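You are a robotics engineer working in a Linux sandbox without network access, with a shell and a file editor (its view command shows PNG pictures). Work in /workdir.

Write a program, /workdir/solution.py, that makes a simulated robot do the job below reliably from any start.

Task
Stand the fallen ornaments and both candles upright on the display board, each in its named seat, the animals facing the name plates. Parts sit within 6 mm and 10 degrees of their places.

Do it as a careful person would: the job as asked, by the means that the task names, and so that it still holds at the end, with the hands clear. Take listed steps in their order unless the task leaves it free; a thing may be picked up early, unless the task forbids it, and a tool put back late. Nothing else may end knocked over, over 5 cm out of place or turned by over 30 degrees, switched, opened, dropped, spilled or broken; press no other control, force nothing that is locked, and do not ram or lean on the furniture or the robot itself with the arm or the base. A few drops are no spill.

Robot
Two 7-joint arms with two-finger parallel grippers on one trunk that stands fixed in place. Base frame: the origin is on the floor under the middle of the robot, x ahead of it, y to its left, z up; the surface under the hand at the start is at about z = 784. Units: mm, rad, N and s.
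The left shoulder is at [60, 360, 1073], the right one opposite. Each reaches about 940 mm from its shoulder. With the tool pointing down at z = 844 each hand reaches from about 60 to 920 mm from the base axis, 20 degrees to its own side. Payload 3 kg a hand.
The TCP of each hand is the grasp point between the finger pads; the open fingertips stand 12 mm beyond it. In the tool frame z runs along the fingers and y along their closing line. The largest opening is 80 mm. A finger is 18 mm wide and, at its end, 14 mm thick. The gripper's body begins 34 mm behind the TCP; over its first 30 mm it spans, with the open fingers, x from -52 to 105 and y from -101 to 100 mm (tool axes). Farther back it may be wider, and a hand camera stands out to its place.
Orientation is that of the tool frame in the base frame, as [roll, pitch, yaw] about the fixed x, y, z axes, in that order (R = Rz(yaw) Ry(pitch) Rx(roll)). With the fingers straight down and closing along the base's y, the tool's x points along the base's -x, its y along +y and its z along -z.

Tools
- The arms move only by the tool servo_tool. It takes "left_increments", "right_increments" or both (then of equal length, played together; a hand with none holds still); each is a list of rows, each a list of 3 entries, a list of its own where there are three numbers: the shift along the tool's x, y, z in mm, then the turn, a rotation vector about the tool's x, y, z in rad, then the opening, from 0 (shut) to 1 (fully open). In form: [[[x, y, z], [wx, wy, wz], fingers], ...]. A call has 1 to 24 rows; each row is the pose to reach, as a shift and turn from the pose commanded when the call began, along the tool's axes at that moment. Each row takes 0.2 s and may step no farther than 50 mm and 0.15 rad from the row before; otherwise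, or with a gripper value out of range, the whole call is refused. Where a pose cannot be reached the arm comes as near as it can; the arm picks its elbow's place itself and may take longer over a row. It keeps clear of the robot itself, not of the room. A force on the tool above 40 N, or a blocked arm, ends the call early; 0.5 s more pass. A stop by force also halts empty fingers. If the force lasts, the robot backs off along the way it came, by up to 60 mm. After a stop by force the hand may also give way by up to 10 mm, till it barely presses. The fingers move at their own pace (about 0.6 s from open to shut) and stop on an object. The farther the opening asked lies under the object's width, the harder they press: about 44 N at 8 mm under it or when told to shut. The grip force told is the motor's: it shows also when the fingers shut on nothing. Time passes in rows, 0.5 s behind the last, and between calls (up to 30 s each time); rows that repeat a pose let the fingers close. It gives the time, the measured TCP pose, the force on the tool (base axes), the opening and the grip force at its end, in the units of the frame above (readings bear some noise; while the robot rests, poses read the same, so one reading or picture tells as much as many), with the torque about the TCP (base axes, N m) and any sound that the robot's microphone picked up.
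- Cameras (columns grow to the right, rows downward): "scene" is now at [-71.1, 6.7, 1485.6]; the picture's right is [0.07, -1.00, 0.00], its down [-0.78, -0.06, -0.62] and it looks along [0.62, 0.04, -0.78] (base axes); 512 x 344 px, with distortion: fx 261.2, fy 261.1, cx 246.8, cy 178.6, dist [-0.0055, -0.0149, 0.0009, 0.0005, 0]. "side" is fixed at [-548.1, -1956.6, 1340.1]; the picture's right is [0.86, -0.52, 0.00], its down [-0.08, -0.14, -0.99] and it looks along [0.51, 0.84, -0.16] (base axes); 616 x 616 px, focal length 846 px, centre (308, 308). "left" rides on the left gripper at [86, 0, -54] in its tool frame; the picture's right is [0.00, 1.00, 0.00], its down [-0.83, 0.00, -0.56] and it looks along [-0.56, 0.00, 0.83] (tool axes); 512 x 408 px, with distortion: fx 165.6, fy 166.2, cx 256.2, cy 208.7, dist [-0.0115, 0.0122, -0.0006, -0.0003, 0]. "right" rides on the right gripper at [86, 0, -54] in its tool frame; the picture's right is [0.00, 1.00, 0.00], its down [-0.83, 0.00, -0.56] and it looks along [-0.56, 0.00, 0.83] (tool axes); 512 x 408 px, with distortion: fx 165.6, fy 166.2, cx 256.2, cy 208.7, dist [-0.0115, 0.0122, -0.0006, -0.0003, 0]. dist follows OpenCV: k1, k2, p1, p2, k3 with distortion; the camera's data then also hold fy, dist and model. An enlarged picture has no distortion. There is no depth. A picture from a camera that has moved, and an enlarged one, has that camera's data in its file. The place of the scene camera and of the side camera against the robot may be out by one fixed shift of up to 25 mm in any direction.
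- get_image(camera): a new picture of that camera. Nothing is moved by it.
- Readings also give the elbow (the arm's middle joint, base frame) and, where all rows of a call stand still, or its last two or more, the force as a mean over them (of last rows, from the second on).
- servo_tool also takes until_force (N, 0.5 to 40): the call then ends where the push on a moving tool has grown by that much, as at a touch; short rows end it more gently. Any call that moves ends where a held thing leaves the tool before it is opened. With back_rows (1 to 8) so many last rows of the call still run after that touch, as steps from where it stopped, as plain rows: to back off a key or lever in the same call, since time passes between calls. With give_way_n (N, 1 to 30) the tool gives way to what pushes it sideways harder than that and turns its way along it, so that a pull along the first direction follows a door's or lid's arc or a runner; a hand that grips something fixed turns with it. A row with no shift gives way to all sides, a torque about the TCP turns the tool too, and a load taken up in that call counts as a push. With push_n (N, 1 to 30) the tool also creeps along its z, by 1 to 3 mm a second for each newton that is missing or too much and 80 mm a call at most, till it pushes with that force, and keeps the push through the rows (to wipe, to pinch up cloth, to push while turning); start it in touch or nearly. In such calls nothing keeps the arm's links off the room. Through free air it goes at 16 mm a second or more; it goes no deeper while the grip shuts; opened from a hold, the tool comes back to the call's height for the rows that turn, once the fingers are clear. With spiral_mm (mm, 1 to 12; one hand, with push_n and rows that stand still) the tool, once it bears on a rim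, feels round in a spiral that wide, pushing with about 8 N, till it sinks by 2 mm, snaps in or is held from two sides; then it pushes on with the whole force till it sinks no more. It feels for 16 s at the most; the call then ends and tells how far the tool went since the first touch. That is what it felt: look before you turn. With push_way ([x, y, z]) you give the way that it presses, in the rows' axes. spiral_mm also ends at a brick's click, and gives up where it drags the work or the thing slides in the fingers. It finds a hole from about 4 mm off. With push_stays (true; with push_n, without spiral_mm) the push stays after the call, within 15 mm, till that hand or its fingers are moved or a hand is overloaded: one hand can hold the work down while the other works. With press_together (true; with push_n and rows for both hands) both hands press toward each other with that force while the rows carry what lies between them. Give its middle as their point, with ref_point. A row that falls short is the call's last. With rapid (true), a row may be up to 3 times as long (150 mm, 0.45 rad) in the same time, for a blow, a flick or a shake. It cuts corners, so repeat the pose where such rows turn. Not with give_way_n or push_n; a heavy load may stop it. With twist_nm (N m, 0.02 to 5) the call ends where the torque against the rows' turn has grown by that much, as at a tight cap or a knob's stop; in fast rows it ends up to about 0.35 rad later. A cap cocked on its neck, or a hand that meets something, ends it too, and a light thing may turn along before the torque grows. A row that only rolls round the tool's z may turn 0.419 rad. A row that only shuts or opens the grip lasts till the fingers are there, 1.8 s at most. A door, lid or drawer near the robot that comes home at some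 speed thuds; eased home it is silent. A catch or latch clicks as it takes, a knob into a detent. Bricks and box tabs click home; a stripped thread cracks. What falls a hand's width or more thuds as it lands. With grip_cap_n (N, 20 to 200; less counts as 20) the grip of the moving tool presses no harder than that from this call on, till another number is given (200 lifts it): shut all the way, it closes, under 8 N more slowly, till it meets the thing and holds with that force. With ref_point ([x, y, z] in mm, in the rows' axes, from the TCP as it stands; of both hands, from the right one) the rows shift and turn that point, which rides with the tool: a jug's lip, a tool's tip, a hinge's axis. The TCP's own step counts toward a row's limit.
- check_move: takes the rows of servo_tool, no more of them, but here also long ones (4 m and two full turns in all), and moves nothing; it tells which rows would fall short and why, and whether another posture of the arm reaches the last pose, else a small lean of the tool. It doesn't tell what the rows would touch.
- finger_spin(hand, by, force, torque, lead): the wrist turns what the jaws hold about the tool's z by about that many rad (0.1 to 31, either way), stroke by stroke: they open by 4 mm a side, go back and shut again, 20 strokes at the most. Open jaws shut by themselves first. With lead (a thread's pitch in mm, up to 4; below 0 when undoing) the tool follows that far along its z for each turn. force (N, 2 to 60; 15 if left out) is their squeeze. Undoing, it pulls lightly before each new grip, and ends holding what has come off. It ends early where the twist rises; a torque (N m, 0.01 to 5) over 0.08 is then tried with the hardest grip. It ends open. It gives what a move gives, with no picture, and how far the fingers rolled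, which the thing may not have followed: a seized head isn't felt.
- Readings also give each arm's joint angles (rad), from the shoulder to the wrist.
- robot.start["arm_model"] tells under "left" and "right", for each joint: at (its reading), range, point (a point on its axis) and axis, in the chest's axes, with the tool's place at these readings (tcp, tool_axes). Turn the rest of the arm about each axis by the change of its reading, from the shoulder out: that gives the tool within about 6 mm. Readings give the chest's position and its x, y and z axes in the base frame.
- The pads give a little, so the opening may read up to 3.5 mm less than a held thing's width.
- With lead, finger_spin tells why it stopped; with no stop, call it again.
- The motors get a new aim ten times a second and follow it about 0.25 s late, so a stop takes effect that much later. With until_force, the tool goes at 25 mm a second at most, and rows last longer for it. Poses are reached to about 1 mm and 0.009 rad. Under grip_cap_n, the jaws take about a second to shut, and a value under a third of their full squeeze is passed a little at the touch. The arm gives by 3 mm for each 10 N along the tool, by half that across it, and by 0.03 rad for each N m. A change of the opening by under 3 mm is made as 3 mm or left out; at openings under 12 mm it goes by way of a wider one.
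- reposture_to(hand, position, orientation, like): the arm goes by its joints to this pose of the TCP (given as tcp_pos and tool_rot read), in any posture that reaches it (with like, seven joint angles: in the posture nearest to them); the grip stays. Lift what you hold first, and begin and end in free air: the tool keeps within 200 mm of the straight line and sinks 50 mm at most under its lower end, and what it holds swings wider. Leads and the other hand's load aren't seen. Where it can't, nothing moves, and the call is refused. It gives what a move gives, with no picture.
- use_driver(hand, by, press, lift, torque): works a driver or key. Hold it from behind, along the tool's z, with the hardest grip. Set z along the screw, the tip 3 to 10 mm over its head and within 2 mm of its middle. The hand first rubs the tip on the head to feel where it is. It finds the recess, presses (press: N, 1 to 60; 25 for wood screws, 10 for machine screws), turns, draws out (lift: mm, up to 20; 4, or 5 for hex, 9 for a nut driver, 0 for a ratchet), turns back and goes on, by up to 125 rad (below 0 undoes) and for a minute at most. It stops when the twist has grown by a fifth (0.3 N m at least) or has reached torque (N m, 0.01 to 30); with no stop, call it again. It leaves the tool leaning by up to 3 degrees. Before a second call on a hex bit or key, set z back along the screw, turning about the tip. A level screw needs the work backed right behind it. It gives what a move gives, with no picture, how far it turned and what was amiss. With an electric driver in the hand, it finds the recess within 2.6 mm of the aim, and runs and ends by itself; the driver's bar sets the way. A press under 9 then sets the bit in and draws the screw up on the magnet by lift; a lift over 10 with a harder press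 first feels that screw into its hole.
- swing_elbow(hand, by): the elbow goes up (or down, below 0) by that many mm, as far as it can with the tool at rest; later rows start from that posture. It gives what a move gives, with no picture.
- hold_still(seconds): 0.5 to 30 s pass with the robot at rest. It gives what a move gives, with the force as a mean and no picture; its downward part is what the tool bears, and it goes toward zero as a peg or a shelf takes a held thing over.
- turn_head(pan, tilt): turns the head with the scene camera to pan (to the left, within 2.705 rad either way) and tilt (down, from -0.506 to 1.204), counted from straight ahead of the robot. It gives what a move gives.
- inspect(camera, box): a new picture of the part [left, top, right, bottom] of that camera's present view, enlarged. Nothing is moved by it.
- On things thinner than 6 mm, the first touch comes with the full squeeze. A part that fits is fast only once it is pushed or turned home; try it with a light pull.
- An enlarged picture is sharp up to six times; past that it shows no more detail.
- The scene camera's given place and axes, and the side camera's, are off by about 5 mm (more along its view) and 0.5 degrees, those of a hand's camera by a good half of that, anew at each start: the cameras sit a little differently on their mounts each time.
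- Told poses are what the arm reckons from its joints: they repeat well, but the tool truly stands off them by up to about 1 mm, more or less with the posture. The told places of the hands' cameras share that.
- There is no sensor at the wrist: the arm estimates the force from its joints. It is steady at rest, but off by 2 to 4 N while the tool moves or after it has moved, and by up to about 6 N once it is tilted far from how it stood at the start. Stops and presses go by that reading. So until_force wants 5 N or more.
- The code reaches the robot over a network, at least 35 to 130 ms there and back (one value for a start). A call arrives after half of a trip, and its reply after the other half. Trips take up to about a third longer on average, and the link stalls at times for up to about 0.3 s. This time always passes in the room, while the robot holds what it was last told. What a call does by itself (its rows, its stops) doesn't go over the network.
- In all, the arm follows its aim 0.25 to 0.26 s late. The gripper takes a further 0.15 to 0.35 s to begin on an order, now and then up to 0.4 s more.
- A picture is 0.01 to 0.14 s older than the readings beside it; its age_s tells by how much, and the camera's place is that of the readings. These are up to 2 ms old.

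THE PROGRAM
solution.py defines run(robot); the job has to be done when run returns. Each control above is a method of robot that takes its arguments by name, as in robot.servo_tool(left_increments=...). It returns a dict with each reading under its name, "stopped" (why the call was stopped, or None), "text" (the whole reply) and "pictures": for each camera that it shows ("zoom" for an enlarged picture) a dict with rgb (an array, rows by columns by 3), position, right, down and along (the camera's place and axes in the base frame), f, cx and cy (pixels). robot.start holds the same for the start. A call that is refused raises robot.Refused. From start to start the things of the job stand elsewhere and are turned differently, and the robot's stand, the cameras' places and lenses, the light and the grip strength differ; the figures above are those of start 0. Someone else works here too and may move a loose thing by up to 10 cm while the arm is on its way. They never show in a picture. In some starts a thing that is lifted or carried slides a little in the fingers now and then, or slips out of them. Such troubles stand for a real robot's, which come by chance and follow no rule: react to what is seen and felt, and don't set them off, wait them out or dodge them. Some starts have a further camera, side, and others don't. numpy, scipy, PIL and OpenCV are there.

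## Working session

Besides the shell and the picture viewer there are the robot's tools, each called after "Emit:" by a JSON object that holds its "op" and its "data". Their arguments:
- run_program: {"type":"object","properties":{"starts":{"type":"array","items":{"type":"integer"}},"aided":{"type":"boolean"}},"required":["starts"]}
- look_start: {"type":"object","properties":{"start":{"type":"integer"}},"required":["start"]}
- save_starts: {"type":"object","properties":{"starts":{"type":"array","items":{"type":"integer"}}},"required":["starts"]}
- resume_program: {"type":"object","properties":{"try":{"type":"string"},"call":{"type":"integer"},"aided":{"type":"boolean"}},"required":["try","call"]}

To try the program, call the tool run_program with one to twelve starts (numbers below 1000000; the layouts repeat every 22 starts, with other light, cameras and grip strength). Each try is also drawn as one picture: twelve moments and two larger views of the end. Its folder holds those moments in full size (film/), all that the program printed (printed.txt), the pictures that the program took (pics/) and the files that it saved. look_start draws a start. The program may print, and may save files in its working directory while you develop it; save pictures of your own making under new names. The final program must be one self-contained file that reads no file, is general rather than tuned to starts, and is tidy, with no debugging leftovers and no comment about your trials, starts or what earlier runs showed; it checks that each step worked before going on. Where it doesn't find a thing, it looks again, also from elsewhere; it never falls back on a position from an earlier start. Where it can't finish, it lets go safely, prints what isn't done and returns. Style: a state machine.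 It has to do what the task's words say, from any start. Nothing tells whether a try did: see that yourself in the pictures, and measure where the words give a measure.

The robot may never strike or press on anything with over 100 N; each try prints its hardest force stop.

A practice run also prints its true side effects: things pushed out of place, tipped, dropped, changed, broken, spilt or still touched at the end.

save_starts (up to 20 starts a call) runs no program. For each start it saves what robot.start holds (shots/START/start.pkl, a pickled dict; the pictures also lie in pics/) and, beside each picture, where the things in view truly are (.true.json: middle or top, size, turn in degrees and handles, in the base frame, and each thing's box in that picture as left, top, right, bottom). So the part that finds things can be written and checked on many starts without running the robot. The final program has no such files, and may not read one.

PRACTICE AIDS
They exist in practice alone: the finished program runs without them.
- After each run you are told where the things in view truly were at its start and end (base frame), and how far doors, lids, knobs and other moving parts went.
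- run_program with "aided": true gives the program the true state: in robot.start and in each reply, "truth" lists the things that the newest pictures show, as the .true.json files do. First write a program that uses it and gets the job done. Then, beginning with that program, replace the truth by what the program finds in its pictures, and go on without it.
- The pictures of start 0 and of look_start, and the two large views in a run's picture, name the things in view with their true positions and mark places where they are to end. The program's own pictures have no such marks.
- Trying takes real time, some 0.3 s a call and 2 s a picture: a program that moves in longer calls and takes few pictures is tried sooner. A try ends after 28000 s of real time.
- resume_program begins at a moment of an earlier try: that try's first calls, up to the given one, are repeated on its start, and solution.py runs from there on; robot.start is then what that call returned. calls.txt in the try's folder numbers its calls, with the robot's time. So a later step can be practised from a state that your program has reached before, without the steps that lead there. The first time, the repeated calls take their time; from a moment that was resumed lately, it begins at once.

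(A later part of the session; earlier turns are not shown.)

```bash
cd /workdir && PYTHONPATH=tools python3 - <<'EOF'
from sub import *
between('src/35_shapes.py', '''        ("green", SQUARE''', '''        "green", ((0, 0), (90, 0)),''', '''        ("green", SQUARE, [(13.7, 0, 3.6, 3.6), (13.9, 0, 27.5, 3.7)]),
        ("white", SQUARE, [(13.5, 0, 29.5, 4.1), (13.65, 0, 78.1, 4.4)]),
        ("grey", ROUND, [(11.2, 0, 82.0, 1.2), (10.35, 0, 106.05, 1.75)])],
''')
EOF
R="029_start1 029_start2 029_start3 029_start4 029_start5 029_start6 029_start8 029_start13"; (BON=0 tools/run.sh /tmp/c1.py spray $R > /tmp/o1.txt & BON=0.08 tools/run.sh /tmp/c1.py spray $R -v > /tmp/o2.txt; wait); tail -n 9 /tmp/o1.txt; grep -v "9_start8 \|9_start6 " /tmp/o2.txt | cut -c1-150; grep "^029_start[68]" /tmp/o2.txt
```

```text
029_start1 7 xy 1.7 2.2 tilt 0.5 0.8
029_start2 9 xy 2.1 8.5 tilt 1.6 9.7
029_start3 14 xy 1.5 2.6 tilt 0.5 0.9
029_start4 8 xy 1.2 1.7 tilt 0.7 1.0
029_start5 9 xy 1.0 1.9 tilt 0.9 1.5
029_start6 16 xy 1.8 2.8 tilt 0.4 1.4
029_start8 58 xy 1.7 2.7 tilt 0.7 1.7
029_start13 6 xy 1.1 2.2 tilt 0.4 0.6
ALL 127 mean [ 0.09  1.15  0.32 -0.02] rms [0.7  1.69 1.38 1.13] med [0.49 1.47 0.82 0.63]
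9_start1 64 * l 34.9 [0.7  0.49] mv [-2.2 -0.7  1.   0.   1.2  0.2] err [-1.   0.4 -0.9] tilt 1 1 yaw 0 0.0 0.4s
9_start1 66   l 34.9 [0.68 0.38] mv [-0.8 -0.3  0.5  0.  -0.6 -0.1] err [-1.3  1.6 -1.7] tilt 1 1 yaw -5 -4.0 0.8s
9_start1 68   l 34.9 [0.67 0.43] mv [-0.4 -0.1 -0.   0.1 -0.3  0.1] err [-1.3  1.  -1.3] tilt 1 1 yaw -5 -5.0 0.8s
9_start1 79 * l 34.9 [0.83 0.74] mv [ 0.5  0.7  1.7 -0.2  1.4 -0.1] err [-0.1  0.9  1.6] tilt 1 0 yaw 0 0.0 0.5s
9_start1 81   l 34.9 [0.91 0.89] mv [ 0.   0.2  1.5  0.1 -0.3  0.1] err [0.3 1.1 0.9] tilt 2 2 yaw -2 -2.0 0.5s
9_start1 83   l 34.9 [0.94 0.91] mv [-0.  -0.4  0.6  0.   0.   0. ] err [ 0.6  1.3 -0. ] tilt 1 2 yaw 0 0.0 0.5s
9_start1 85   l 34.9 [0.65 0.69] mv [ 0.1 -0.1  0.5  0.1  0.6  0.1] err [0.  1.9 0.3] tilt 0 1 yaw -1 -1.0 0.5s
029_start1 7 xy 1.5 2.1 tilt 0.6 1.2
9_start2 93 * l 34.6 [0.55 0.49] mv [-15.1   0.3   2.9   0.1   0.2   0. ] err [-0.2 -1.3 -1.5] tilt 0 1 yaw 0 180.0 0.8s
9_start2 95   l 34.6 [0.57 0.42] mv [-0.4 -0.5  0.2  0.1  0.1  0.1] err [-0.  -0.7 -1.9] tilt 1 1 yaw 0 179.0 0.8s
9_start2 98   l 34.6 [0.46 0.55] mv [-0.   0.2 -0.5  0.1  0.1  0.1] err [ 0.3 -0.9 -2.1] tilt 1 1 yaw -1 179.0 0.9s
9_start2 100   l 34.6 [0.32 0.51] mv [ 0.3  0.1 -0.1  0.  -0.2 -0.1] err [-0.2 -1.7 -1.6] tilt 1 1 yaw -1 179.0 0.8s
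9_start2 102   l 34.6 [0.34 0.45] mv [ 0.1  0.5 -0.  -0.   0.  -0.1] err [ 0.4 -1.5 -0.7] tilt 0 1 yaw -1 179.0 0.7s
9_start2 113 * l 34.6 [0.77 0.72] mv [ 1.2  0.6  1.4 -0.1  0.5 -0.2] err [0.1 0.1 2.3] tilt 1 1 yaw 0 180.0 0.4s
9_start2 115   l 34.6 [0.92 0.79] mv [ 0.5  0.6  1.1  0.1 -0.2 -0.1] err [0.3 0.4 1.7] tilt 1 1 yaw 0 180.0 0.4s
9_start2 117   l 34.6 [0.94 0.85] mv [ 0.1 -0.  -0.5  0.1 -0.1 -0.1] err [1.3 1.4 1.4] tilt 5 4 yaw 0 180.0 0.4s
9_start2 119   l 34.6 [0.81 0.74] mv [-0.2  0.1  0.3  0.3  1.3  0.2] err [1.2 1.5 1.2] tilt 1 1 yaw -5 175.0 0.4s
029_start2 9 xy 1.2 2.0 tilt 0.4 0.7
9_start3 83 * l 34.8 [0.72 0.68] mv [-1.1  0.4  1.3 -0.  -0.5 -0. ] err [ 0.5 -0.9 -0.2] tilt 0 0 yaw 0 0.0 0.4s
9_start3 85   l 34.8 [0.74 0.66] mv [-0.5  0.1  0.4  0.  -0.  -0.2] err [ 0.4 -0.3  0.4] tilt 1 0 yaw -1 -1.0 0.4s
9_start3 87   l 34.8 [0.71 0.61] mv [-0.3 -0.2 -0.1  0.  -0.3 -0.1] err [ 0.3 -0.3 -0.2] tilt 1 1 yaw 0 0.0 0.4s
9_start3 96 * l 34.5 [0.88 0.73] mv [-5.6  0.2 11.  -0.1  0.1 -0.2] err [-0.2 -0.1  2.3] tilt 0 0 yaw 0 0.0 0.8s
9_start3 98   l 34.5 [0.83 0.75] mv [-0.1 -0.9  1.  -0.1  0.6 -0.1] err [-0.1  1.6  1.2] tilt 1 0 yaw -2 -2.0 0.4s
9_start3 100   l 34.5 [0.89 0.78] mv [ 0.2 -0.3  0.5 -0.1 -0.  -0.1] err [-0.7  1.4  1.3] tilt 0 1 yaw -1 -1.0 0.4s
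9_start3 102   l 34.5 [0.86 0.8 ] mv [-0.1  0.2 -0.1 -0.  -0.1  0. ] err [-1.1  1.9  0.8] tilt 0 1 yaw -2 -2.0 0.4s
9_start3 104   l 34.5 [0.89 0.87] mv [-0.   0.1  0.1  0.  -0.   0. ] err [-0.9  1.5  1.1] tilt 1 1 yaw -3 -3.0 0.4s
9_start3 106   l 34.5 [0.84 0.57] mv [ 0.  -0.1 -0.1 -0.   0.3  0. ] err [-1.1  1.4  1.2] tilt 0 1 yaw -2 -2.0 0.4s
9_start3 108   l 34.5 [0.9  0.76] mv [ 0.4  0.2 -0.7  0.  -0.5 -0. ] err [-1.1  1.6  1.3] tilt 7 7 yaw -2 -3.0 0.4s
9_start3 110   l 34.5 [0.88 0.81] mv [-0.7 -0.1  0.7 -0.   0.3  0.1] err [-0.5  1.5  0.5] tilt 1 0 yaw -3 -2.0 0.4s
9_start3 112   l 34.5 [0.89 0.8 ] mv [ 0.3 -0.1  0.   0.  -0.   0.1] err [-1.1  2.2  0.7] tilt 1 1 yaw -3 -3.0 0.4s
9_start3 114   l 34.5 [0.89 0.83] mv [-0.1 -0.3  0.3  0.  -0.1 -0.1] err [-1.3  2.2  0.6] tilt 1 0 yaw -3 -3.0 0.3s
9_start3 116   l 34.5 [0.81 0.58] mv [ 0.1 -0.2 -0.2  0.1  0.2  0. ] err [-1.1  1.6  0.9] tilt 1 0 yaw -3 -3.0 0.3s
029_start3 14 xy 1.5 2.6 tilt 0.5 0.8
9_start4 65 * l 34.6 [0.73 0.57] mv [-2.4 -0.3  0.2 -0.   0.6 -0. ] err [-0.1 -0.4  0.6] tilt 1 0 yaw 0 0.0 0.4s
9_start4 67   l 34.6 [0.72 0.73] mv [-1.2  0.1  0.4 -0.  -0.5 -0.2] err [-0.4 -0.9 -1.3] tilt 1 1 yaw 3 3.0 0.4s
9_start4 69   l 34.6 [0.67 0.6 ] mv [-0.6 -0.4  0.2  0.  -0.7 -0. ] err [-0.7 -0.8 -1.9] tilt 0 1 yaw -2 -2.0 0.4s
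9_start4 71   l 34.6 [0.75 0.59] mv [-0.4  0.  -0.3  0.1 -0.1 -0. ] err [-0.7 -0.7 -1.7] tilt 0 1 yaw -2 -2.0 0.4s
9_start4 86 * l 34.6 [0.92 0.78] mv [ 0.1 -0.3  2.4  0.1  0.2 -0.2] err [-0.5  0.7  2.4] tilt 0 1 yaw 1 0.0 0.4s
9_start4 88   l 34.6 [0.91 0.94] mv [-0.5 -0.6  0.9  0.   1.4  0. ] err [-0.8  1.4  0.4] tilt 2 1 yaw -3 -3.0 0.4s
9_start4 90   l 34.6 [0.91 0.91] mv [-0.1  0.   0.1  0.1  0.3  0. ] err [-0.5  1.2  0.6] tilt 2 3 yaw 0 -1.0 0.4s
9_start4 92   l 34.6 [0.73 0.66] mv [-0.   0.   0.3  0.  -0.1  0.1] err [-0.4  1.2  0.7] tilt 0 1 yaw -4 -4.0 0.4s
029_start4 8 xy 1.1 1.6 tilt 0.7 1.0
9_start5 73 * l 35.1 [0.74 0.51] mv [-2.  -0.3  0.6  0.   0.2 -0.1] err [-0.8  0.5  0.6] tilt 0 0 yaw 0 0.0 0.4s
9_start5 75   l 23.2 [0.67 0.18] mv [-17.    0.2  -6.2   0.    0.9   0.2] err [-0.7  0.5  0.6] tilt 1 0 yaw -1 6.0 0.8s
9_start5 78   l 23.2 [0.66 0.  ] mv [-0.  -0.  -0.   0.   0.3  0.2] err [-0.4 -0.   0.9] tilt 2 3 yaw -3 3.0 0.7s
9_start5 80   l 23.2 [0.61 0.15] mv [ 0.2  0.1  0.8  0.1 -0.3  0.2] err [-0.4  0.7  0.7] tilt 7 8 yaw 0 7.0 0.8s
9_start5 82   l 23.2 [0.66 0.16] mv [-0.2  0.   0.   0.1 -0.1  0.1] err [-0.1  0.6  0.6] tilt 8 9 yaw 0 6.0 0.8s
9_start5 84   l 23.2 [0.68 0.17] mv [-0.4  0.2  0.   0.1  0.   0. ] err [ 0.2  1.1 -0.4] tilt 7 8 yaw -1 5.0 0.9s
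9_start5 95 * l 35.1 [0.92 0.87] mv [ 0.6  0.3  1.8  0.   0.7 -0. ] err [-0.1  0.9  1.6] tilt 1 1 yaw 0 0.0 0.4s
9_start5 97   l 35.1 [0.91 0.89] mv [-0.1 -0.3  0.7 -0.1  0.4  0. ] err [0.2 0.8 0.8] tilt 0 0 yaw -1 -1.0 0.4s
9_start5 99   l 35.1 [0.65 0.68] mv [-0.  -0.   0.6  0.   0.7  0.1] err [-0.1  1.8  0.8] tilt 1 0 yaw -1 -1.0 0.4s
029_start5 9 xy 0.9 1.8 tilt 0.8 1.4
9_start13 86 * l 35.0 [0.84 0.71] mv [-1.6  0.1 -0.1  0.  -0.2 -0.1] err [ 0.2 -0.2 -0.5] tilt 0 0 yaw 0 0.0 0.5s
9_start13 88   l 35.0 [0.82 0.72] mv [-0.1  0.1 -0.1  0.  -0.1 -0.1] err [ 0.3  0.2 -0.2] tilt 0 0 yaw -2 -2.0 0.5s
9_start13 90   l 35.0 [0.82 0.74] mv [-0.4  0.1  0.1  0.  -0.  -0.1] err [-0.3 -0.4 -0.5] tilt 0 0 yaw -3 -3.0 0.5s
9_start13 102 * r 34.8 [0.92 0.95] mv [-2.7  0.   0.6 -0.2  0.8  0. ] err [-0.4  1.7  1.2] tilt 1 1 yaw 0 0.0 0.5s
9_start13 104   r 34.8 [0.92 0.92] mv [-0.4 -0.3  0.3 -0.1 -0.  -0. ] err [0.2 1.4 0.9] tilt 1 1 yaw 0 -1.0 0.5s
9_start13 106   r 34.8 [0.6  0.91] mv [ 0.6 -0.1 -0.   0.2 -0.2 -0.1] err [0.4 1.5 0.8] tilt 0 1 yaw -1 -1.0 0.5s
029_start13 6 xy 1.0 1.8 tilt 0.3 0.5
ALL 127 mean [ 0.11  1.18  0.43 -0.13] rms [0.66 1.51 1.19 0.71] med [0.45 1.43 0.84 0.55]
029_start6 16 xy 1.7 2.8 tilt 0.5 1.3
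029_start8 58 xy 1.7 2.6 tilt 0.7 1.7
```

```bash
cd /workdir && R="029_start1 029_start2 029_start3 029_start4 029_start5 029_start6 029_start8 029_start13"; (tools/run.sh /tmp/c0.py candle $R -v > /tmp/o1.txt & BON=0.08 tools/run.sh /tmp/c1.py candle $R -v > /tmp/o2.txt; wait); grep -v "^9_" /tmp/o1.txt; grep -v "^9_" /tmp/o2.txt;  grep "^9_start[68] " /tmp/o2.txt | cut -c1-130; grep -n "" runs/029_start6/log.txt | sed -n '196,244p' | grep -v "stop " | cut -c1-175
```

```text
029_start1 7 xy 0.5 0.7 tilt 0.5 1.2
029_start2 9 xy 1.3 2.4 tilt 59.3 178.8
029_start3 8 xy 0.8 2.0 tilt 0.9 1.7
029_start4 7 xy 0.9 1.8 tilt 1.3 2.8
029_start5 9 xy 1.1 1.7 tilt 1.1 2.1
029_start6 21 xy 0.9 2.0 tilt 1.7 9.7
029_start8 8 xy 0.8 1.4 tilt 1.6 3.1
029_start13 7 xy 0.5 1.1 tilt 1.3 2.6
ALL 76 mean [ 0.14 -0.45  1.3  -7.13] rms [ 0.54  0.89  1.43 34.83] med [0.38 0.6  1.41 0.97]
029_start1 7 xy 0.6 0.8 tilt 0.6 1.1
029_start2 9 xy 1.3 3.8 tilt 59.1 176.4
029_start3 8 xy 0.7 1.9 tilt 0.7 1.5
029_start4 7 xy 0.8 1.6 tilt 1.1 2.5
029_start5 9 xy 1.0 1.5 tilt 0.8 1.6
029_start6 21 xy 1.0 2.1 tilt 1.5 9.6
029_start8 8 xy 0.7 1.2 tilt 1.0 3.0
029_start13 7 xy 0.6 1.0 tilt 1.0 2.4
ALL 76 mean [ 0.07 -0.47  1.24 -7.41] rms [ 0.53  0.91  1.41 34.73] med [0.34 0.56 1.39 0.78]
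9_start6 123 * l 50.5 [0.92 0.82] mv [-0.3  0.9  0.4  0.  -0.5 -0. ] err [ 0.5 -0.4  1.3] tilt 0 0 yaw -120 -52.0 0.4s
9_start6 125   l 50.5 [0.77 0.77] mv [ 0.6  0.3 -0.2  0.   0.2 -0. ] err [ 0.3 -0.2  1.5] tilt 0 1 yaw -120 -53.0 0.4s
9_start6 127   l 50.5 [0.79 0.75] mv [ 0.1 -0.2 -0.1 -0.   0.1  0. ] err [ 0.2 -0.1  1.3] tilt 0 1 yaw -120 -52.0 0.4s
9_start6 129   l 50.5 [0.7  0.78] mv [-0.   0.2 -0.2  0.1 -0.  -0. ] err [0.4 0.3 1.6] tilt 0 0 yaw -120 -52.0 0.4s
9_start6 139 * l 49.9 [0.54 0.69] mv [-0.3 -0.4  0.4  0.2  9.3 -0.4] err [ 0.2 -2.1 -0.1] tilt 60 70 yaw 120 122.0 0.8s
9_start6 142 * r 50.5 [0.9  0.77] mv [ 0.4 -0.6 -0.8  0.2 -2.4  0. ] err [-0.2 -1.4  1.8] tilt 2 1 yaw 60 66.0 0.4s
9_start6 144   r 50.5 [0.74 0.78] mv [ 0.3 -0.4 -0.   0.2 -0.1  0. ] err [ 0.1 -0.8  1.4] tilt 0 2 yaw 60 66.0 0.5s
9_start6 146   r 50.5 [0.48 0.73] mv [0.2 0.2 0.1 0.  0.  0. ] err [-0.7 -1.6  1.7] tilt 0 3 yaw 60 66.0 0.8s
9_start6 148   r 50.5 [0.84 0.77] mv [-0.3 -0.3  0.  -0.   0.2  0. ] err [ 0.1 -1.1  0.9] tilt 8 5 yaw 60 66.0 0.5s
9_start6 150   r 50.5 [0.79 0.76] mv [-0.1  0.4  0.2 -0.  -0.1 -0. ] err [-0.2 -0.8  1.4] tilt 4 2 yaw 60 66.0 0.5s
9_start6 152   r 50.5 [0.51 0.71] mv [ 0.3  0.2 -0.4 -0.  -0.3 -0. ] err [ 0.1 -1.   1.4] tilt 0 2 yaw 60 66.0 0.8s
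9_start6 154   r 50.5 [0.86 0.76] mv [-0.4 -0.4  0.1  0.1  0.2  0. ] err [ 0.6 -0.8  1.5] tilt 8 6 yaw 61 66.0 0.4s
9_start6 156   r 50.5 [0.8  0.74] mv [ 0.   0.1  0.3 -0.  -0.  -0. ] err [ 0.6 -1.3  1.5] tilt 5 2 yaw 60 66.0 0.4s
9_start6 158   r 50.5 [0.49 0.69] mv [ 0.5  0.1 -0.1  0.1 -0.1  0. ] err [-0.8 -1.3  1.1] tilt 1 2 yaw 60 66.0 1.0s
9_start6 169 * l 50.5 [0.81 0.78] mv [-0.6  0.5  0.9  0.2 -0.  -0. ] err [-0.7 -1.1  1.9] tilt 0 1 yaw 0 66.0 0.5s
9_start6 171   l 50.5 [0.85 0.75] mv [-0.5  0.7  0.1  0.1  0.6  0. ] err [ 0.1 -0.8  1.5] tilt 2 2 yaw 0 66.0 0.4s
9_start6 173   l 50.5 [0.89 0.68] mv [-0.3  0.1 -0.  -0.   0.3  0. ] err [ 0.3 -1.9  1.8] tilt 0 0 yaw 0 67.0 0.4s
9_start6 175   l 50.5 [0.89 0.67] mv [ 0.9 -0.1 -0.3 -0.  -0.2  0. ] err [ 0.5 -0.6  1.6] tilt 0 0 yaw 0 67.0 0.4s
9_start6 186 * l 50.5 [0.8  0.78] mv [-1.1  0.5  1.3 -0.1  0.1 -0. ] err [-0.3 -1.1  1.8] tilt 0 1 yaw 0 66.0 0.4s
9_start6 188   l 50.5 [0.88 0.75] mv [ 0.2  0.2  0.3 -0.3  0.2 -0. ] err [ 0.4 -0.4  1.7] tilt 1 1 yaw 0 67.0 0.4s
9_start6 190   l 50.5 [0.55 0.63] mv [-0.1  0.  -0.9  0.  -0.4  0. ] err [-0.4 -0.4  1.7] tilt 1 1 yaw 0 67.0 0.8s
9_start8 214 * l 50.4 [0.84 0.75] mv [ 0.5  0.9 -0.1 -0.3 -0.8  0. ] err [0.  0.3 0.9] tilt 1 1 yaw 180 -55.0 0.4s
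9_start8 216   l 50.4 [0.87 0.71] mv [ 0.3  0.7 -0.1 -0.3 -0.  -0. ] err [0.6 0.4 0.9] tilt 1 3 yaw -180 -55.0 0.4s
9_start8 218   l 50.4 [0.88 0.69] mv [ 0.1 -0.3 -0.1 -0.1  0.2 -0. ] err [1.  0.7 1. ] tilt 2 2 yaw 180 -55.0 0.4s
9_start8 220   l 50.4 [0.55 0.71] mv [ 0.6 -0.3 -0.1  0.   0.1 -0. ] err [0.2 0.4 1.2] tilt 1 1 yaw 180 -55.0 0.7s
9_start8 230 * l 49.6 [0.66 0.88] mv [-0.7  0.8 -0.7 -0.1 -0.3 -0.2] err [-0.3 -0.5  1.3] tilt 60 59 yaw 120 123.0 0.4s
9_start8 233 * r 50.7 [0.74 0.79] mv [-0.8 -0.3  0.3 -0.2  0.7  0. ] err [-0.3 -0.3  1.8] tilt 1 4 yaw 0 6.0 0.4s
9_start8 235   r 50.7 [0.71 0.79] mv [-0.3 -0.1  0.5  0.   0.8 -0. ] err [-0.5 -0.3  0.7] tilt 0 2 yaw 0 6.0 0.4s
9_start8 237   r 50.7 [0.52 0.75] mv [ 0.1 -0.1 -0.1 -0.  -0.1  0. ] err [-0.6 -0.9  1.4] tilt 1 1 yaw 0 6.0 0.8s
196:   load candle [150, 151] [0.81 0.76] moved [ 1.2  0.4  0.2  0.6 -3.7  0. ] err[ 0.5 -0.4 -0. ] tilt 4/2 yaw 60/66.0 w 50.5 0.4s
199:   lower 2.1 [-0.  -0.3 -2.1  0.3 -0.1  0.1] [1.0, -0.4, -0.9]
200:   load candle [152, 153] [0.56 0.72] moved [-3.7 -1.1 -0.8 -2.3  8.1 -0.1] err[2.4 0.8 0.5] tilt 8/2 yaw 60/66.0 w 50.5 0.8s
201:   sits False [-2.5  0.2  3.3  2.   8.  -0.1] err[2.4 0.8 0.5] tilt 8/2 yaw 60/66.0
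202:   load candle [154, 155] [0.8  0.78] moved [ 1.9  0.9  0.9  1.4 -3.4 -0. ] err[1.4 0.1 0.1] tilt 4/6 yaw 60/66.0 w 50.5 0.5s
203:   load candle [156, 157] [0.83 0.76] moved [ 1.4  0.1  0.3  0.9 -4.1  0. ] err[ 1.4 -0.8  0.1] tilt 4/2 yaw 60/66.0 w 50.5 0.4s
206:   lower 2.1 [ 0.  -0.  -2.1  0.3 -0.   0.2] [0.3, -0.9, -0.9]
207:   load candle [158, 159] [0.48 0.71] moved [ 0.8  0.1  0.   0.3 -1.1  0. ] err[ 0.  -0.9 -0.4] tilt 1/2 yaw 60/66.0 w 50.5 0.8s
208:   sits True [ 1.3 -2.6  2.1 -0.6 -1.2 -0.2] err[ 0.  -0.9 -0.4] tilt 1/2 yaw 60/66.0
209:verify candle call 467 view 162 t 637 real 770
210:   locate candle [160, 161] [0.81 0.56] moved [0.58 1.32] err[0.8 0.1 0. ] tilt 0/0 yaw 60/66.0
211:   sits False [ 1.4 -3.   3.5 -0.9 -3.6 -0.2] err[ 0.6 -1.1  1.9] tilt 4/0 yaw 60/66.0
212:   TROUBLE the candle does not stand in its seat
213:recover candle call 467 view 162 t 637 real 771
214:survey candle call 467 view 162 t 637 real 771
215:   panda SEAT; rhino [672. -42. 808.]; lion SEAT; spray SEAT; candle SEAT; candle [532.  22. 826.]; tiger [860. -26. 801.]; flowers [ 660. -158.  817.]
216:choose  call 473 view 163 t 648 real 781
217:   locate rhino [164, 163] [0.87 0.63] moved [0.47 0.37] err[ 1.3 -0.4 -1.2] tilt 119/119 yaw -172/-172.0
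218:   locate candle [166, 165] [0.63 0.62] moved [0.94 0.04] err[0.8 0.4 0.9] tilt 0/0 yaw 60/66.0
219:   sits False [-1.2 -2.6  3.7 -1.5  4.7 -0.2] err[0.9 0.9 2.1] tilt 5/0 yaw 60/66.0
220:   plan candle left seat cost 0.4 [532.  22. 836. 180.   0.  90.] at [ 0.  0. 40.] lean 0 w 50
221:pick candle call 484 view 167 t 666 real 800
222:   locate candle [167, 166, 165] [0.61 0.63 0.59] moved [0.23 0.1 ] err[0.8 0.6 1.1] tilt 0/0 yaw 60/66.0
223:   grip off [-0.2  0.3 -0.3  0.2 -0.4  0. ] force [0.3, -1.1, 0.7]
224:   grip 50.5 49.8 27.1 [-0.8, -0.7, 1.6]
225:lift candle call 490 view 168 t 681 real 813
226:route candle call 491 view 168 t 682 real 816
227:   plan candle left place cost 0.2 [530.  23. 833. 180.   0.  90.] None
228:place candle call 491 view 168 t 682 real 816
229:   watch (np.float64(6.7), array([  97., -168.,   54.])) 0.4s
230:   load candle [169, 170] [0.81 0.77] moved [-0.4  0.6  1.3 -0.2 -1.4  0. ] err[ 0.1 -0.7  0.1] tilt 2/1 yaw -0/66.0 w 50.5 0.6s
231:   load candle [171, 172] [0.86 0.74] moved [-0.9  0.7 -0.3  0.6  2.1  0. ] err[ 0.9 -0.5  0.1] tilt 2/2 yaw -0/66.0 w 50.5 0.5s
232:   load candle [173, 174] [0.88 0.69] moved [-0.1 -0.  -0.1 -0.1  0.2  0. ] err[ 1.  -1.5  0.4] tilt 0/0 yaw 0/67.0 w 50.5 0.6s
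235:   lower 1.5 [ 0.2 -0.5 -1.5 -0.3  0.3 -0.2] [-1.4, 0.5, 2.4]
236:   load candle [175, 176] [0.85 0.63] moved [ 2.1 -0.3 -0.7 -0.9 -3.5  0.1] err[1.1 0.5 0.8] tilt 3/0 yaw 0/67.0 w 50.5 0.4s
237:   sits True [ 0.1  0.1  2.4 -3.2 -1.2  0.2] err[1.1 0.5 0.8] tilt 3/0 yaw 0/67.0
238:verify candle call 516 view 179 t 705 real 850
239:   locate candle [177, 178] [0.8  0.25] moved [3.11 3.51] err[-1.8  2.5 -0.6] tilt 0/0 yaw -0/67.0
240:   sits False [-0.6  0.3  3.3 -4.  -1.2 -0. ] err[-0.5  1.1  1.7] tilt 4/0 yaw -0/67.0
241:   TROUBLE the candle does not stand in its seat
242:recover candle call 516 view 179 t 705 real 851
243:survey candle call 516 view 179 t 705 real 851
244:   panda SEAT; rhino [672. -42. 808.]; lion SEAT; spray SEAT; candle SEAT; candle [527.  26. 825.]; tiger [860. -26. 801.]; flowers [ 660. -158.  817.]
```

```bash
cd /workdir && grep "^9_start2 " /tmp/o2.txt | cut -c1-130; grep -n "candle" runs/029_start2/log.txt | grep -v "SEAT" | cut -c1-170 | sed -n '1,60p'; tools/run.sh dev/view.py 029_start6 150 151 152 153 160 161 165 166 175 176 177 178
```

```text
9_start2 136 * l 50.2 [0.37 0.66] mv [-0.5  0.5  2.  -0.1 -0.2  0. ] err [-0.1  3.8  0.4] tilt 90 95 yaw 180 -17.0 1.0s
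9_start2 139 * r 51.5 [0.63 0.51] mv [ 0.   0.2 -1.1  1.3  1.   0. ] err [ 0.1 -0.8 -1.7] tilt 2 173 yaw -90 18.0 1.0s
9_start2 141   r 51.5 [0.67 0.58] mv [ 1.1 -0.5 -1.3  1.1  0.1 -0. ] err [ 1.3 -1.1 -0.4] tilt 3 179 yaw -90 18.0 0.5s
9_start2 143   r 51.2 [0.47 0.58] mv [-0.6  0.4 -0.2  0.6 -2.3 -0.1] err [ 0.  -1.2 -0.7] tilt 4 180 yaw -90 17.0 1.0s
9_start2 153 * l 49.5 [0.59 0.8 ] mv [ 0.3  0.4 -1.3  0.1  0.  -0.1] err [-0.3 -0.4 -0.8] tilt 73 74 yaw 120 122.0 0.5s
9_start2 156 * r 50.5 [0.93 0.8 ] mv [-0.7 -0.1 -1.  -0.8 -1.3  0. ] err [ 1.  -0.   1.3] tilt 1 2 yaw -60 -53.0 0.5s
9_start2 158   r 50.5 [0.86 0.78] mv [ 0.5 -0.4  0.1 -0.4  0.3 -0. ] err [ 0.8 -0.7  1.7] tilt 0 0 yaw -60 -54.0 0.5s
9_start2 160   r 50.5 [0.88 0.79] mv [-0.2 -0.9  0.1 -0.3  0.4 -0. ] err [ 0.3 -0.3  1.8] tilt 0 1 yaw -60 -54.0 0.5s
9_start2 162   r 50.5 [0.77 0.66] mv [ 0.3  0.7 -0.1 -0.4 -0.7  0. ] err [ 1.4 -0.5  1.6] tilt 1 0 yaw -60 -54.0 0.5s
5:   panda [683.  97. 807.]; rhino [685. -21. 808.]; lion [683. 327. 801.]; spray [686. 214. 804.]; candle [819.  80. 817.]; candle [824. 230. 811.]; tiger [854. -24. 803
192:   locate candle [127, 126] [0.54 0.47] moved [4.68 0.83] err[-1.2 -1.6  0.9] tilt 1/0 yaw 20/-113.0
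193:   plan candle left seat cost 1.1 [ 815.   79.  825. -179.   10.  140.] at [ 0.  0. 40.] lean 10 w 50
194:pick candle call 402 view 128 t 613 real 685
195:   locate candle [128, 127, 126] [0.79 0.36 0.48] moved [2.45 1.06] err[-0.6  0.7  1.6] tilt 0/0 yaw 20/-113.0
198:lift candle call 408 view 129 t 628 real 696
199:route candle call 409 view 129 t 630 real 698
200:   plan candle left place cost 0.5 [ 530.  105.  834. -180.   10.  150.] None
201:place candle call 409 view 129 t 630 real 698
204:   TROUBLE the candle slipped out of the left hand
205:recover candle call 410 view 129 t 632 real 700
206:survey candle call 411 view 129 t 633 real 701
210:   locate candle [134, 133] [0.79 0.49] moved [ 18.02 174.92] err[-0.7  2.7  5.9] tilt 171/9 yaw -0/-108.0
211:   plan candle left pass cost 5.4 [735.  71. 828. 172.   5.  89.] at [ 0.  0. 32.] lean 180 w 50
212:pick candle call 427 view 135 t 657 real 727
213:   locate candle [135, 134, 133] [0.75 0.76 0.5 ] moved [0.85 1.06] err[-0.7  2.3  5.2] tilt 170/9 yaw 0/-108.0
216:lift candle call 433 view 136 t 670 real 738
217:route candle call 434 view 136 t 672 real 740
218:   plan candle left pass_on cost 2.1 [385.   4. 965.  90. -90.   0.] at [ 0.  0. 40.] lean 0 w 50
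219:pass_on candle call 434 view 136 t 672 real 741
220:   load candle [136, 137] [0.39 0.68] moved [-0.9  0.6  3.3  0.2 -1.3 -0. ] err[-0.2  2.5  0. ] tilt 91/95 yaw 180/-17.0 w 50.2 0.7s
223:route candle call 453 view 138 t 703 real 775
224:   plan candle right place cost 0.3 [529.  22. 835. 180.  -0. -60.] None
225:place candle call 453 view 138 t 703 real 775
227:   load candle [139, 140] [0.65 0.67] moved [ 1.1  0.2 -3.6  4.7  2.2  0.1] err[ 1.2 -1.5  0.8] tilt 5/173 yaw -90/18.0 w 51.5 1.0s
228:   load candle [141, 142] [0.61 0.66] moved [-0.  -0.5  0.6  0.2  0.  -0. ] err[ 1.8 -1.   0.2] tilt 0/179 yaw -90/18.0 w 51.5 0.9s
232:   load candle [143, 144] [0.48 0.62] moved [-1.6  0.7  0.4 -0.1 -2.5 -0.2] err[-0.4 -0.3 -0.6] tilt 2/180 yaw -90/17.0 w 51.2 0.8s
234:verify candle call 478 view 147 t 731 real 814
235:   locate candle [145, 146] [0.79 0.47] moved [1.   2.22] err[ 0.2 -0.3  0.2] tilt 0/180 yaw -90/18.0
237:survey candle call 478 view 147 t 731 real 815
241:   locate candle [151, 150] [0.91 0.52] moved [2.76 0.75] err[-0.2 -0.6  0. ] tilt 90/89 yaw -83/-84.0
242:   plan candle left pass cost 12.1 [817. 229. 813. 180. -50.   7.] at [ 0. -4. 26.] lean 140 w 49
243:pick candle call 496 view 152 t 761 real 843
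244:   locate candle [152, 151, 150] [0.95 0.61 0.44] moved [1.93 2.31] err[ 0.2 -1.8 -1.4] tilt 87/89 yaw -84/-84.0
247:lift candle call 504 view 153 t 777 real 857
248:route candle call 506 view 153 t 781 real 864
249:   plan candle left pass_on cost 2.3 [ 391.    3.  915. -121.  -54.  156.] at [ 0.  0. 40.] lean 0 w 50
250:pass_on candle call 506 view 153 t 781 real 865
251:   load candle [153, 154] [0.57 0.81] moved [ 0.3  0.7 -1.1  0.3  0.6 -0.2] err[-0.5 -0.2 -0.9] tilt 72/74 yaw 120/122.0 w 49.5 0.7s
254:route candle call 523 view 155 t 813 real 906
255:   plan candle right place cost 0.5 [529. 105. 835. 180.  -0. -60.] None
256:place candle call 523 view 155 t 813 real 906
258:   load candle [156, 157] [0.92 0.83] moved [-0.7 -0.2 -1.  -1.6 -1.7 -0. ] err[ 1.  -0.   1.3] tilt 2/2 yaw -60/-53.0 w 50.5 0.5s
259:   load candle [158, 159] [0.87 0.81] moved [ 0.1 -0.5 -0.1 -0.1  1.7 -0. ] err[ 0.8 -0.5  1.8] tilt 1/0 yaw -60/-54.0 w 50.5 0.7s
260:   load candle [160, 161] [0.89 0.81] moved [-0.  -0.9  0.2 -0.1 -0.1  0. ] err[ 0.3 -0.2  1.9] tilt 0/1 yaw -60/-54.0 w 50.5 0.5s
264:   load candle [162, 163] [0.73 0.69] moved [ 0.7  1.   0.1 -0.4 -1.8  0.1] err[ 1.2 -0.8  1.5] tilt 2/0 yaw -60/-54.0 w 50.5 0.5s
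266:verify candle call 552 view 166 t 843 real 953
267:   locate candle [164, 165] [0.94 0.43] moved [1.97 1.67] err[1.9 1.1 1.7] tilt 0/0 yaw -60/-54.0
269:survey candle call 552 view 166 t 843 real 953
```

View /workdir/viz/m.png

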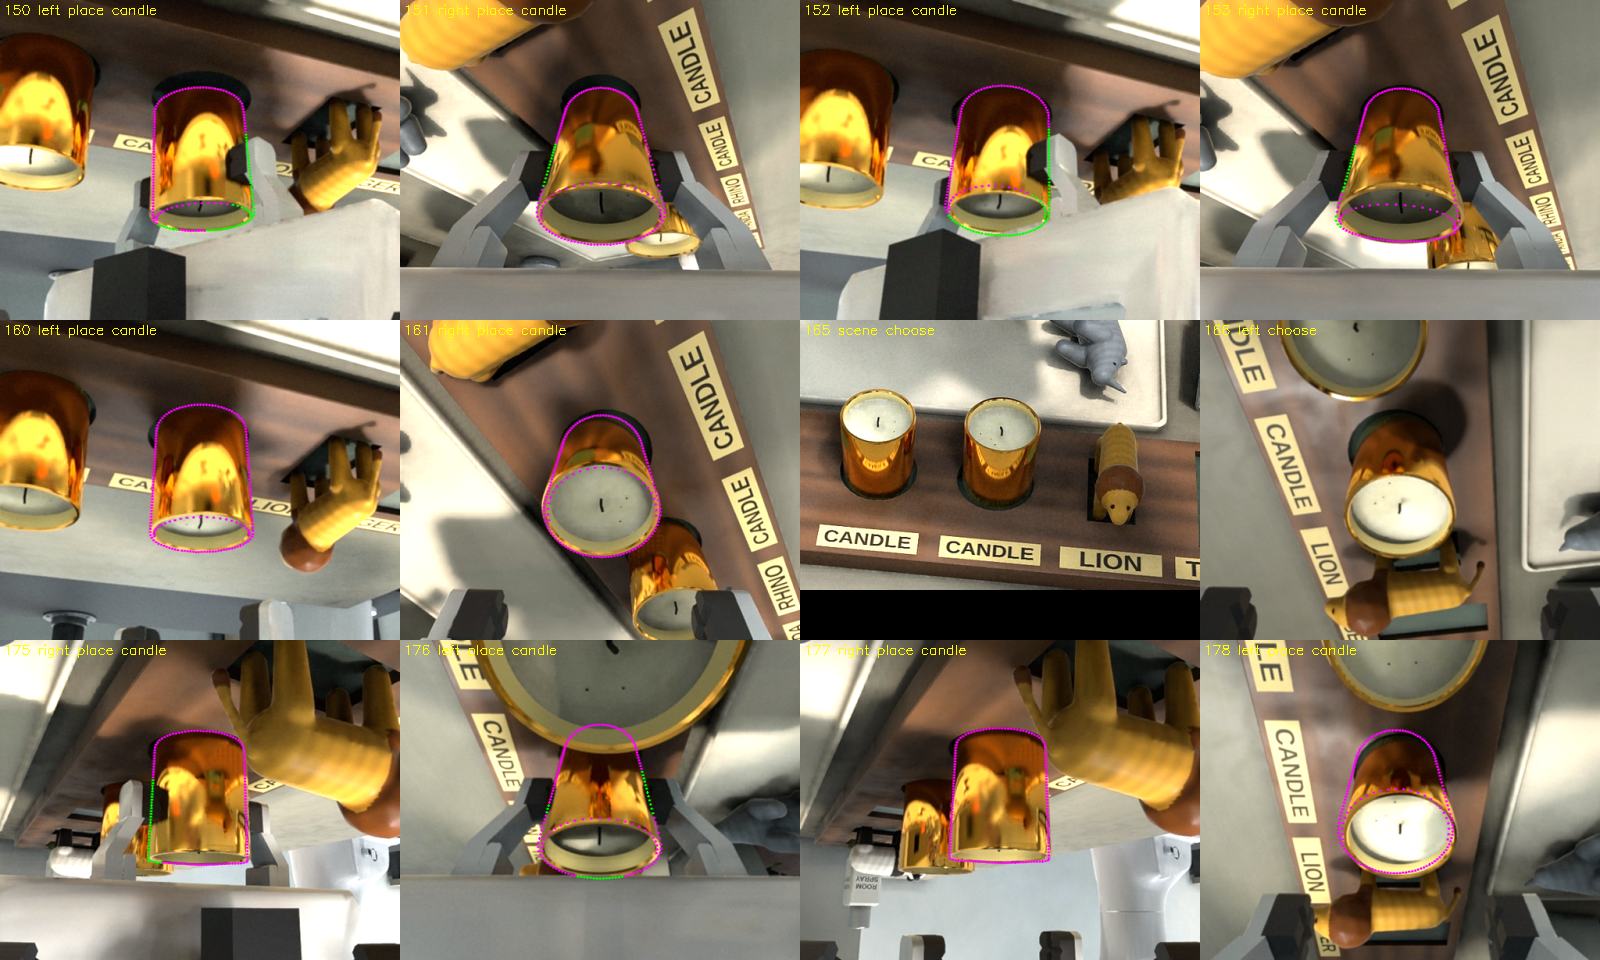

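```bash
cd /workdir && sed -n '204,214p' runs/029_start2/log.txt | cut -c1-260; tail -3 runs/029_start2/log.txt | cut -c1-200; ls runs/029_start2; python3 - <<'EOF'
import pickle,glob
for f in sorted(glob.glob('/workdir/runs/029_*/rec.pkl')):
    V=pickle.load(open(f,'rb'))['views']; last={}
    for r in V:
        for t in r['truth'] or ():
            if any(k in t['name'] for k in('toy','gold candle','spray bottle','flower pot')): last[t['name'],(round(t['centre'][1]/60) if 'candle' in t['name'] and abs(t['centre'][0]-529)<15 else 0)]=t
    print(f[14:-8],[(k[0][-6:],t['tilt']) for k,t in last.items() if abs(t['centre'][0]-520)<60])
EOF
tools/run.sh dev/view.py 029_start2 130:candle 131:candle 132:candle 133:candle 134:candle 135:candle 136 137 139 140 145 146
```

```text
   TROUBLE the candle slipped out of the left hand
recover candle call 410 view 129 t 632 real 700
survey candle call 411 view 129 t 633 real 701
   panda SEAT; rhino [682. -20. 809.]; lion SEAT; spray SEAT; candle [748.  69. 817.]; candle [824. 230. 811.]; tiger [854. -24. 803.]; flowers [ 659. -157.  818.]
choose  call 416 view 131 t 638 real 708
   locate rhino [132, 131] [0.87 0.56] moved [0.29 0.09] err[ 1.  -0.3 -0.5] tilt 120/119 yaw -171/-171.0
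   locate candle [134, 133] [0.79 0.49] moved [ 18.02 174.92] err[-0.7  2.7  5.9] tilt 171/9 yaw -0/-108.0
   plan candle left pass cost 5.4 [735.  71. 828. 172.   5.  89.] at [ 0.  0. 32.] lean 180 w 50
pick candle call 427 view 135 t 657 real 727
   locate candle [135, 134, 133] [0.75 0.76 0.5 ] moved [0.85 1.06] err[-0.7  2.3  5.2] tilt 170/9 yaw 0/-108.0
   grip off [ 0.6 -0.3  0.3  0.1 -0.  -0.2] force [-0.7, 0.4, 2.4]
choose  call 790 view 226 t 1229 real 1393
finish  call 790 view 226 t 1229 real 1393
end 790 226 1229.1 1392.6579422950745 175.492777066
calls.txt
film
film.png
log.txt
pics
printed.txt
rec.pkl
solution.py
029_start1 [('bottle', 0), (' panda', 0), (' rhino', 0), ('candle', 0), ('y lion', 0), (' tiger', 0), ('er pot', 0), ('candle', 0)]
029_start13 [('bottle', 0), (' panda', 0), (' rhino', 0), ('y lion', 84), (' tiger', 87), ('candle', 9), ('candle', 0)]
029_start2 [('bottle', 0), (' panda', 0), (' rhino', 0), ('candle', 180), ('y lion', 0), (' tiger', 0), ('er pot', 0), ('candle', 0)]
029_start3 [('bottle', 0), (' panda', 0), (' rhino', 0), ('candle', 0), ('y lion', 0), (' tiger', 0), ('er pot', 0), ('candle', 0)]
029_start4 [('bottle', 0), (' panda', 0), (' rhino', 0), ('candle', 0), ('y lion', 0), (' tiger', 0), ('er pot', 0), ('candle', 0)]
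029_start5 [('bottle', 0), (' panda', 0), (' rhino', 0), ('candle', 0), ('y lion', 0), (' tiger', 0), ('er pot', 0), ('candle', 0)]
029_start6 [('bottle', 0), (' panda', 0), (' rhino', 0), ('candle', 0), ('y lion', 0), (' tiger', 0), ('er pot', 0), ('candle', 0)]
029_start8 [('bottle', 0), (' panda', 0), (' rhino', 0), ('candle', 0), ('y lion', 0), (' tiger', 0), ('er pot', 0), ('candle', 0)]
```

View /workdir/viz/m.png

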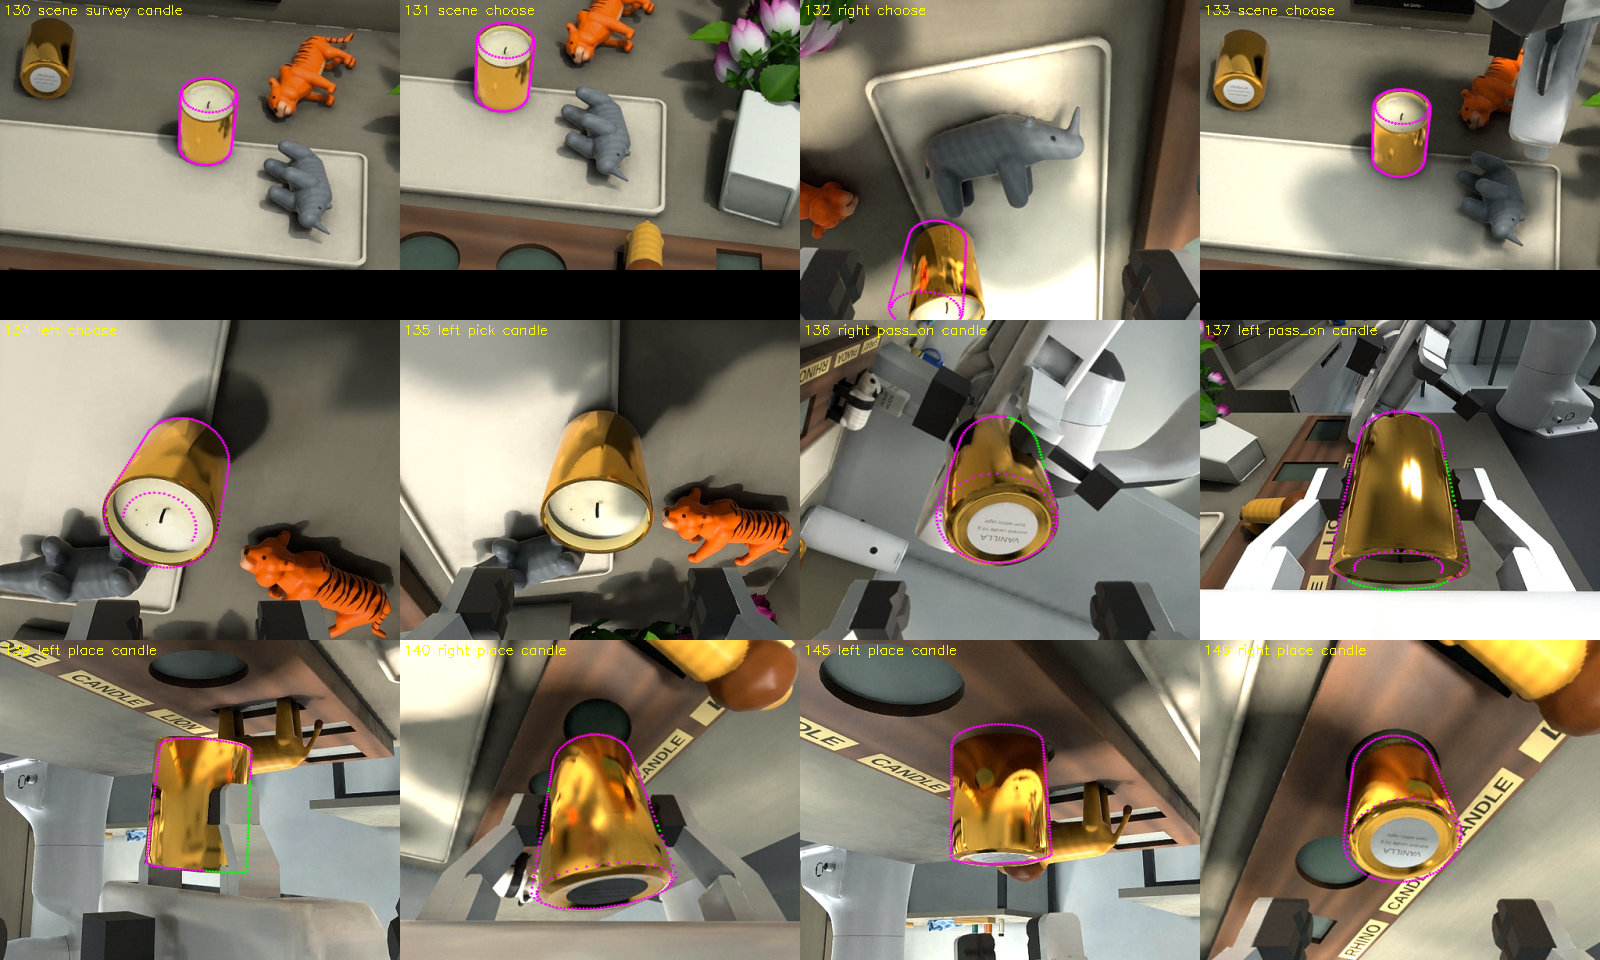

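```bash
cd /workdir && cat > /tmp/groups.py <<'EOF'
import re
STAND=np.array([5,5,.3,.003,.003,.1]); SQ=np.array([3,1.5,3,.004,.02,.004])
def collect(name,runs,most=4):
    groups=[]; sh=SHAPES[name]
    for run in runs:
        d=load_rec(run); V=d['views']
        def views(ii):
            c=cell_at(d,ii[0]); vs=[d['view'](i) for i in ii]
            for v in vs: v.camera=type('C',(),dict(cell=c,hand=v.rec['cam']!='scene',error=v.camera.error,cast=v.camera.cast))()
            return vs,c
        nl=0
        for l in open(f'/workdir/runs/{run}/log.txt').read().split('\n'):
            m=re.match(r'\s+locate '+name+r' \[(.*?)\] \[(.*?)\].*tilt (\d+)/(\d+)',l)
            if m:
                al=eval('['+m[1]+']'); ii=[i for i in al if V[i]['cam']!='scene']; nx=max(al)+1
                if len(ii)<2 or abs(int(m[3])-int(m[4]))>8 or not(m[4]=='0' or int(m[4])>60): continue
                P=[p for k in (nx,nx-1) for n,p in V[k]['things'] if n==name and p is not None]
                vs,c=views(ii); ray=lambda p:np.linalg.norm(vs[0].pixels(apply(p,sh.centre)[None])-vs[0].size/2)
                p=min(P,key=ray)
                scr=[t.balls for t in c.placed() if np.linalg.norm(t.centre-apply(p,sh.centre))>20]; p=fit_resting(sh,p,vs,scr)
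                if min(agreement(sh,p,v,scr) for v in vs)<.5: continue
                if m[4]=='0':
                    z=c.board[2,3]-(6 if c.on_board(p[:3,3]) else 17)
                    if abs(p[2,3]-z)>3.5: continue
                    p=shifted(levelled(p),Z*(z-p[2,3])); groups.append((vs,p,scr,STAND,None))
                else: groups.append((vs,p,scr,LYING_PLAY,None))
            m=re.match(r'\s+load '+name+r' \[(.*?)\] \[(.*?)\].*tilt (\d+)/(\d+)',l)
            if m and min(map(float,m[2].split()))>.6 and nl<most and abs(int(m[3])-int(m[4]))<3:
                nl+=1; ii=eval('['+m[1]+']'); vs,c=views(ii); tool=V[ii[0]]['hands'][V[ii[1]]['cam']][0]; f=V[ii[0]]['fitted'][1]
                groups.append((vs,f,c.screens(),HELD_PLAY*(1,1,1,.2,.2,.2),backed(tool,-3)))
    print(len(groups),[sum(g[3] is x for g in groups) for x in (STAND,LYING_PLAY)]); return groups
def score(sh,groups):
    S=[]
    for vs,p,scr,play,pads in groups:
        f=fit(sh,p,vs,play,scr,(2.5,1.5,1.2),pads)
        for v in vs:
            pts,n,m=visible_outline(sh,f,v,scr)
            if len(pts)>20:
                o,c=v.edges(pts,n,2,m); S.append((c*np.exp(-.5*(o/.45)**2)).mean())
    return np.mean(S)
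def climb(make,base,moves,groups,steps=(1,1,.5,.5)):
    best=score(make(**base),groups); print(best)
    for k in steps:
        for mv in moves:
            for sg in (1,-1):
                ok=False
                while True:
                    t={a:round(b+sg*k*mv.get(a,0),2) for a,b in base.items()}
                    if min(t.values())<.2: break
                    s=score(make(**t),groups)
                    if s>best+.0005: base,best,ok=t,s,True
                    else: break
                if ok: break
        print(round(best,4),base); sys.stdout.flush()
RUNS=[f'029_start{k}' for k in (1,2,3,4,5,6,8,13)]
EOF
cp /tmp/groups.py dev/groups.py; cat > /tmp/cf.py <<'EOF'
G=collect('candle',RUNS)
def make(rb,r,rt,h,q,d0,d1,z0): return Shape([("gold", ROUND, [(rb-r, 0, r, r), (rt-q, 0, h-q, q)])],"gold",((0,0),),[],folds=12,discs=((z0-1,d0,-1),(h,d1,1)))
climb(make,dict(rb=24,r=2.5,rt=25.2,h=61.7,q=.5,d0=15.3,d1=23.4,z0=1),[dict(rb=.25),dict(rt=.2),dict(h=.4),dict(r=.6),dict(r=.6,rb=.15),dict(q=.3),dict(d0=.3),dict(d1=.25),dict(z0=.4),dict(rb=.2,rt=.2,h=.4,d1=.2)],G)
EOF
cat dev/groups.py /tmp/cf.py > /tmp/cf2.py; grep -h -A8 "gold candle" shots/13/pics/000_scene.true.json | tr -d ' \n' | cut -c1-400; echo; time tools/run.sh /tmp/cf2.py
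```

```text
{"time_s":0.0,"things":[{"name":"roomspraybottle","centre":[676.0,73.0,806.0],"size":[36.0,36.0,108.0],"yaw":-84.0,"tilt":90,"foot_top_z":[788.0,824.0],"box":[225,120,234,142]},{"name":"toypanda","centre":[676.0,-42.0,807.0],"size":[89.0,36.0,57.0],"yaw":-1.0,"tilt":103,"foot_top_z":[780.0,833.0],"box":[250,124,263,140]},{"name":"toyrhino","centre":[677.0,-159.0,809.0],"size":[103.0,40.0,55.0],"ya

67 [25, 10]
0.5434517886813415
0.586 {'rb': 24.25, 'r': 3.7, 'rt': 25.4, 'h': 62.5, 'q': 0.5, 'd0': 15.0, 'd1': 22.65, 'z0': 1}
0.5939 {'rb': 24.25, 'r': 4.3, 'rt': 25.2, 'h': 62.9, 'q': 0.5, 'd0': 15.0, 'd1': 22.4, 'z0': 1}
0.5944 {'rb': 24.25, 'r': 4.6, 'rt': 25.2, 'h': 62.9, 'q': 0.5, 'd0': 15.0, 'd1': 22.4, 'z0': 1.0}
0.5951 {'rb': 24.25, 'r': 4.6, 'rt': 25.3, 'h': 62.9, 'q': 0.5, 'd0': 15.0, 'd1': 22.4, 'z0': 1.0}
real	2m6.428s
user	2m5.103s
sys	0m1.307s
```

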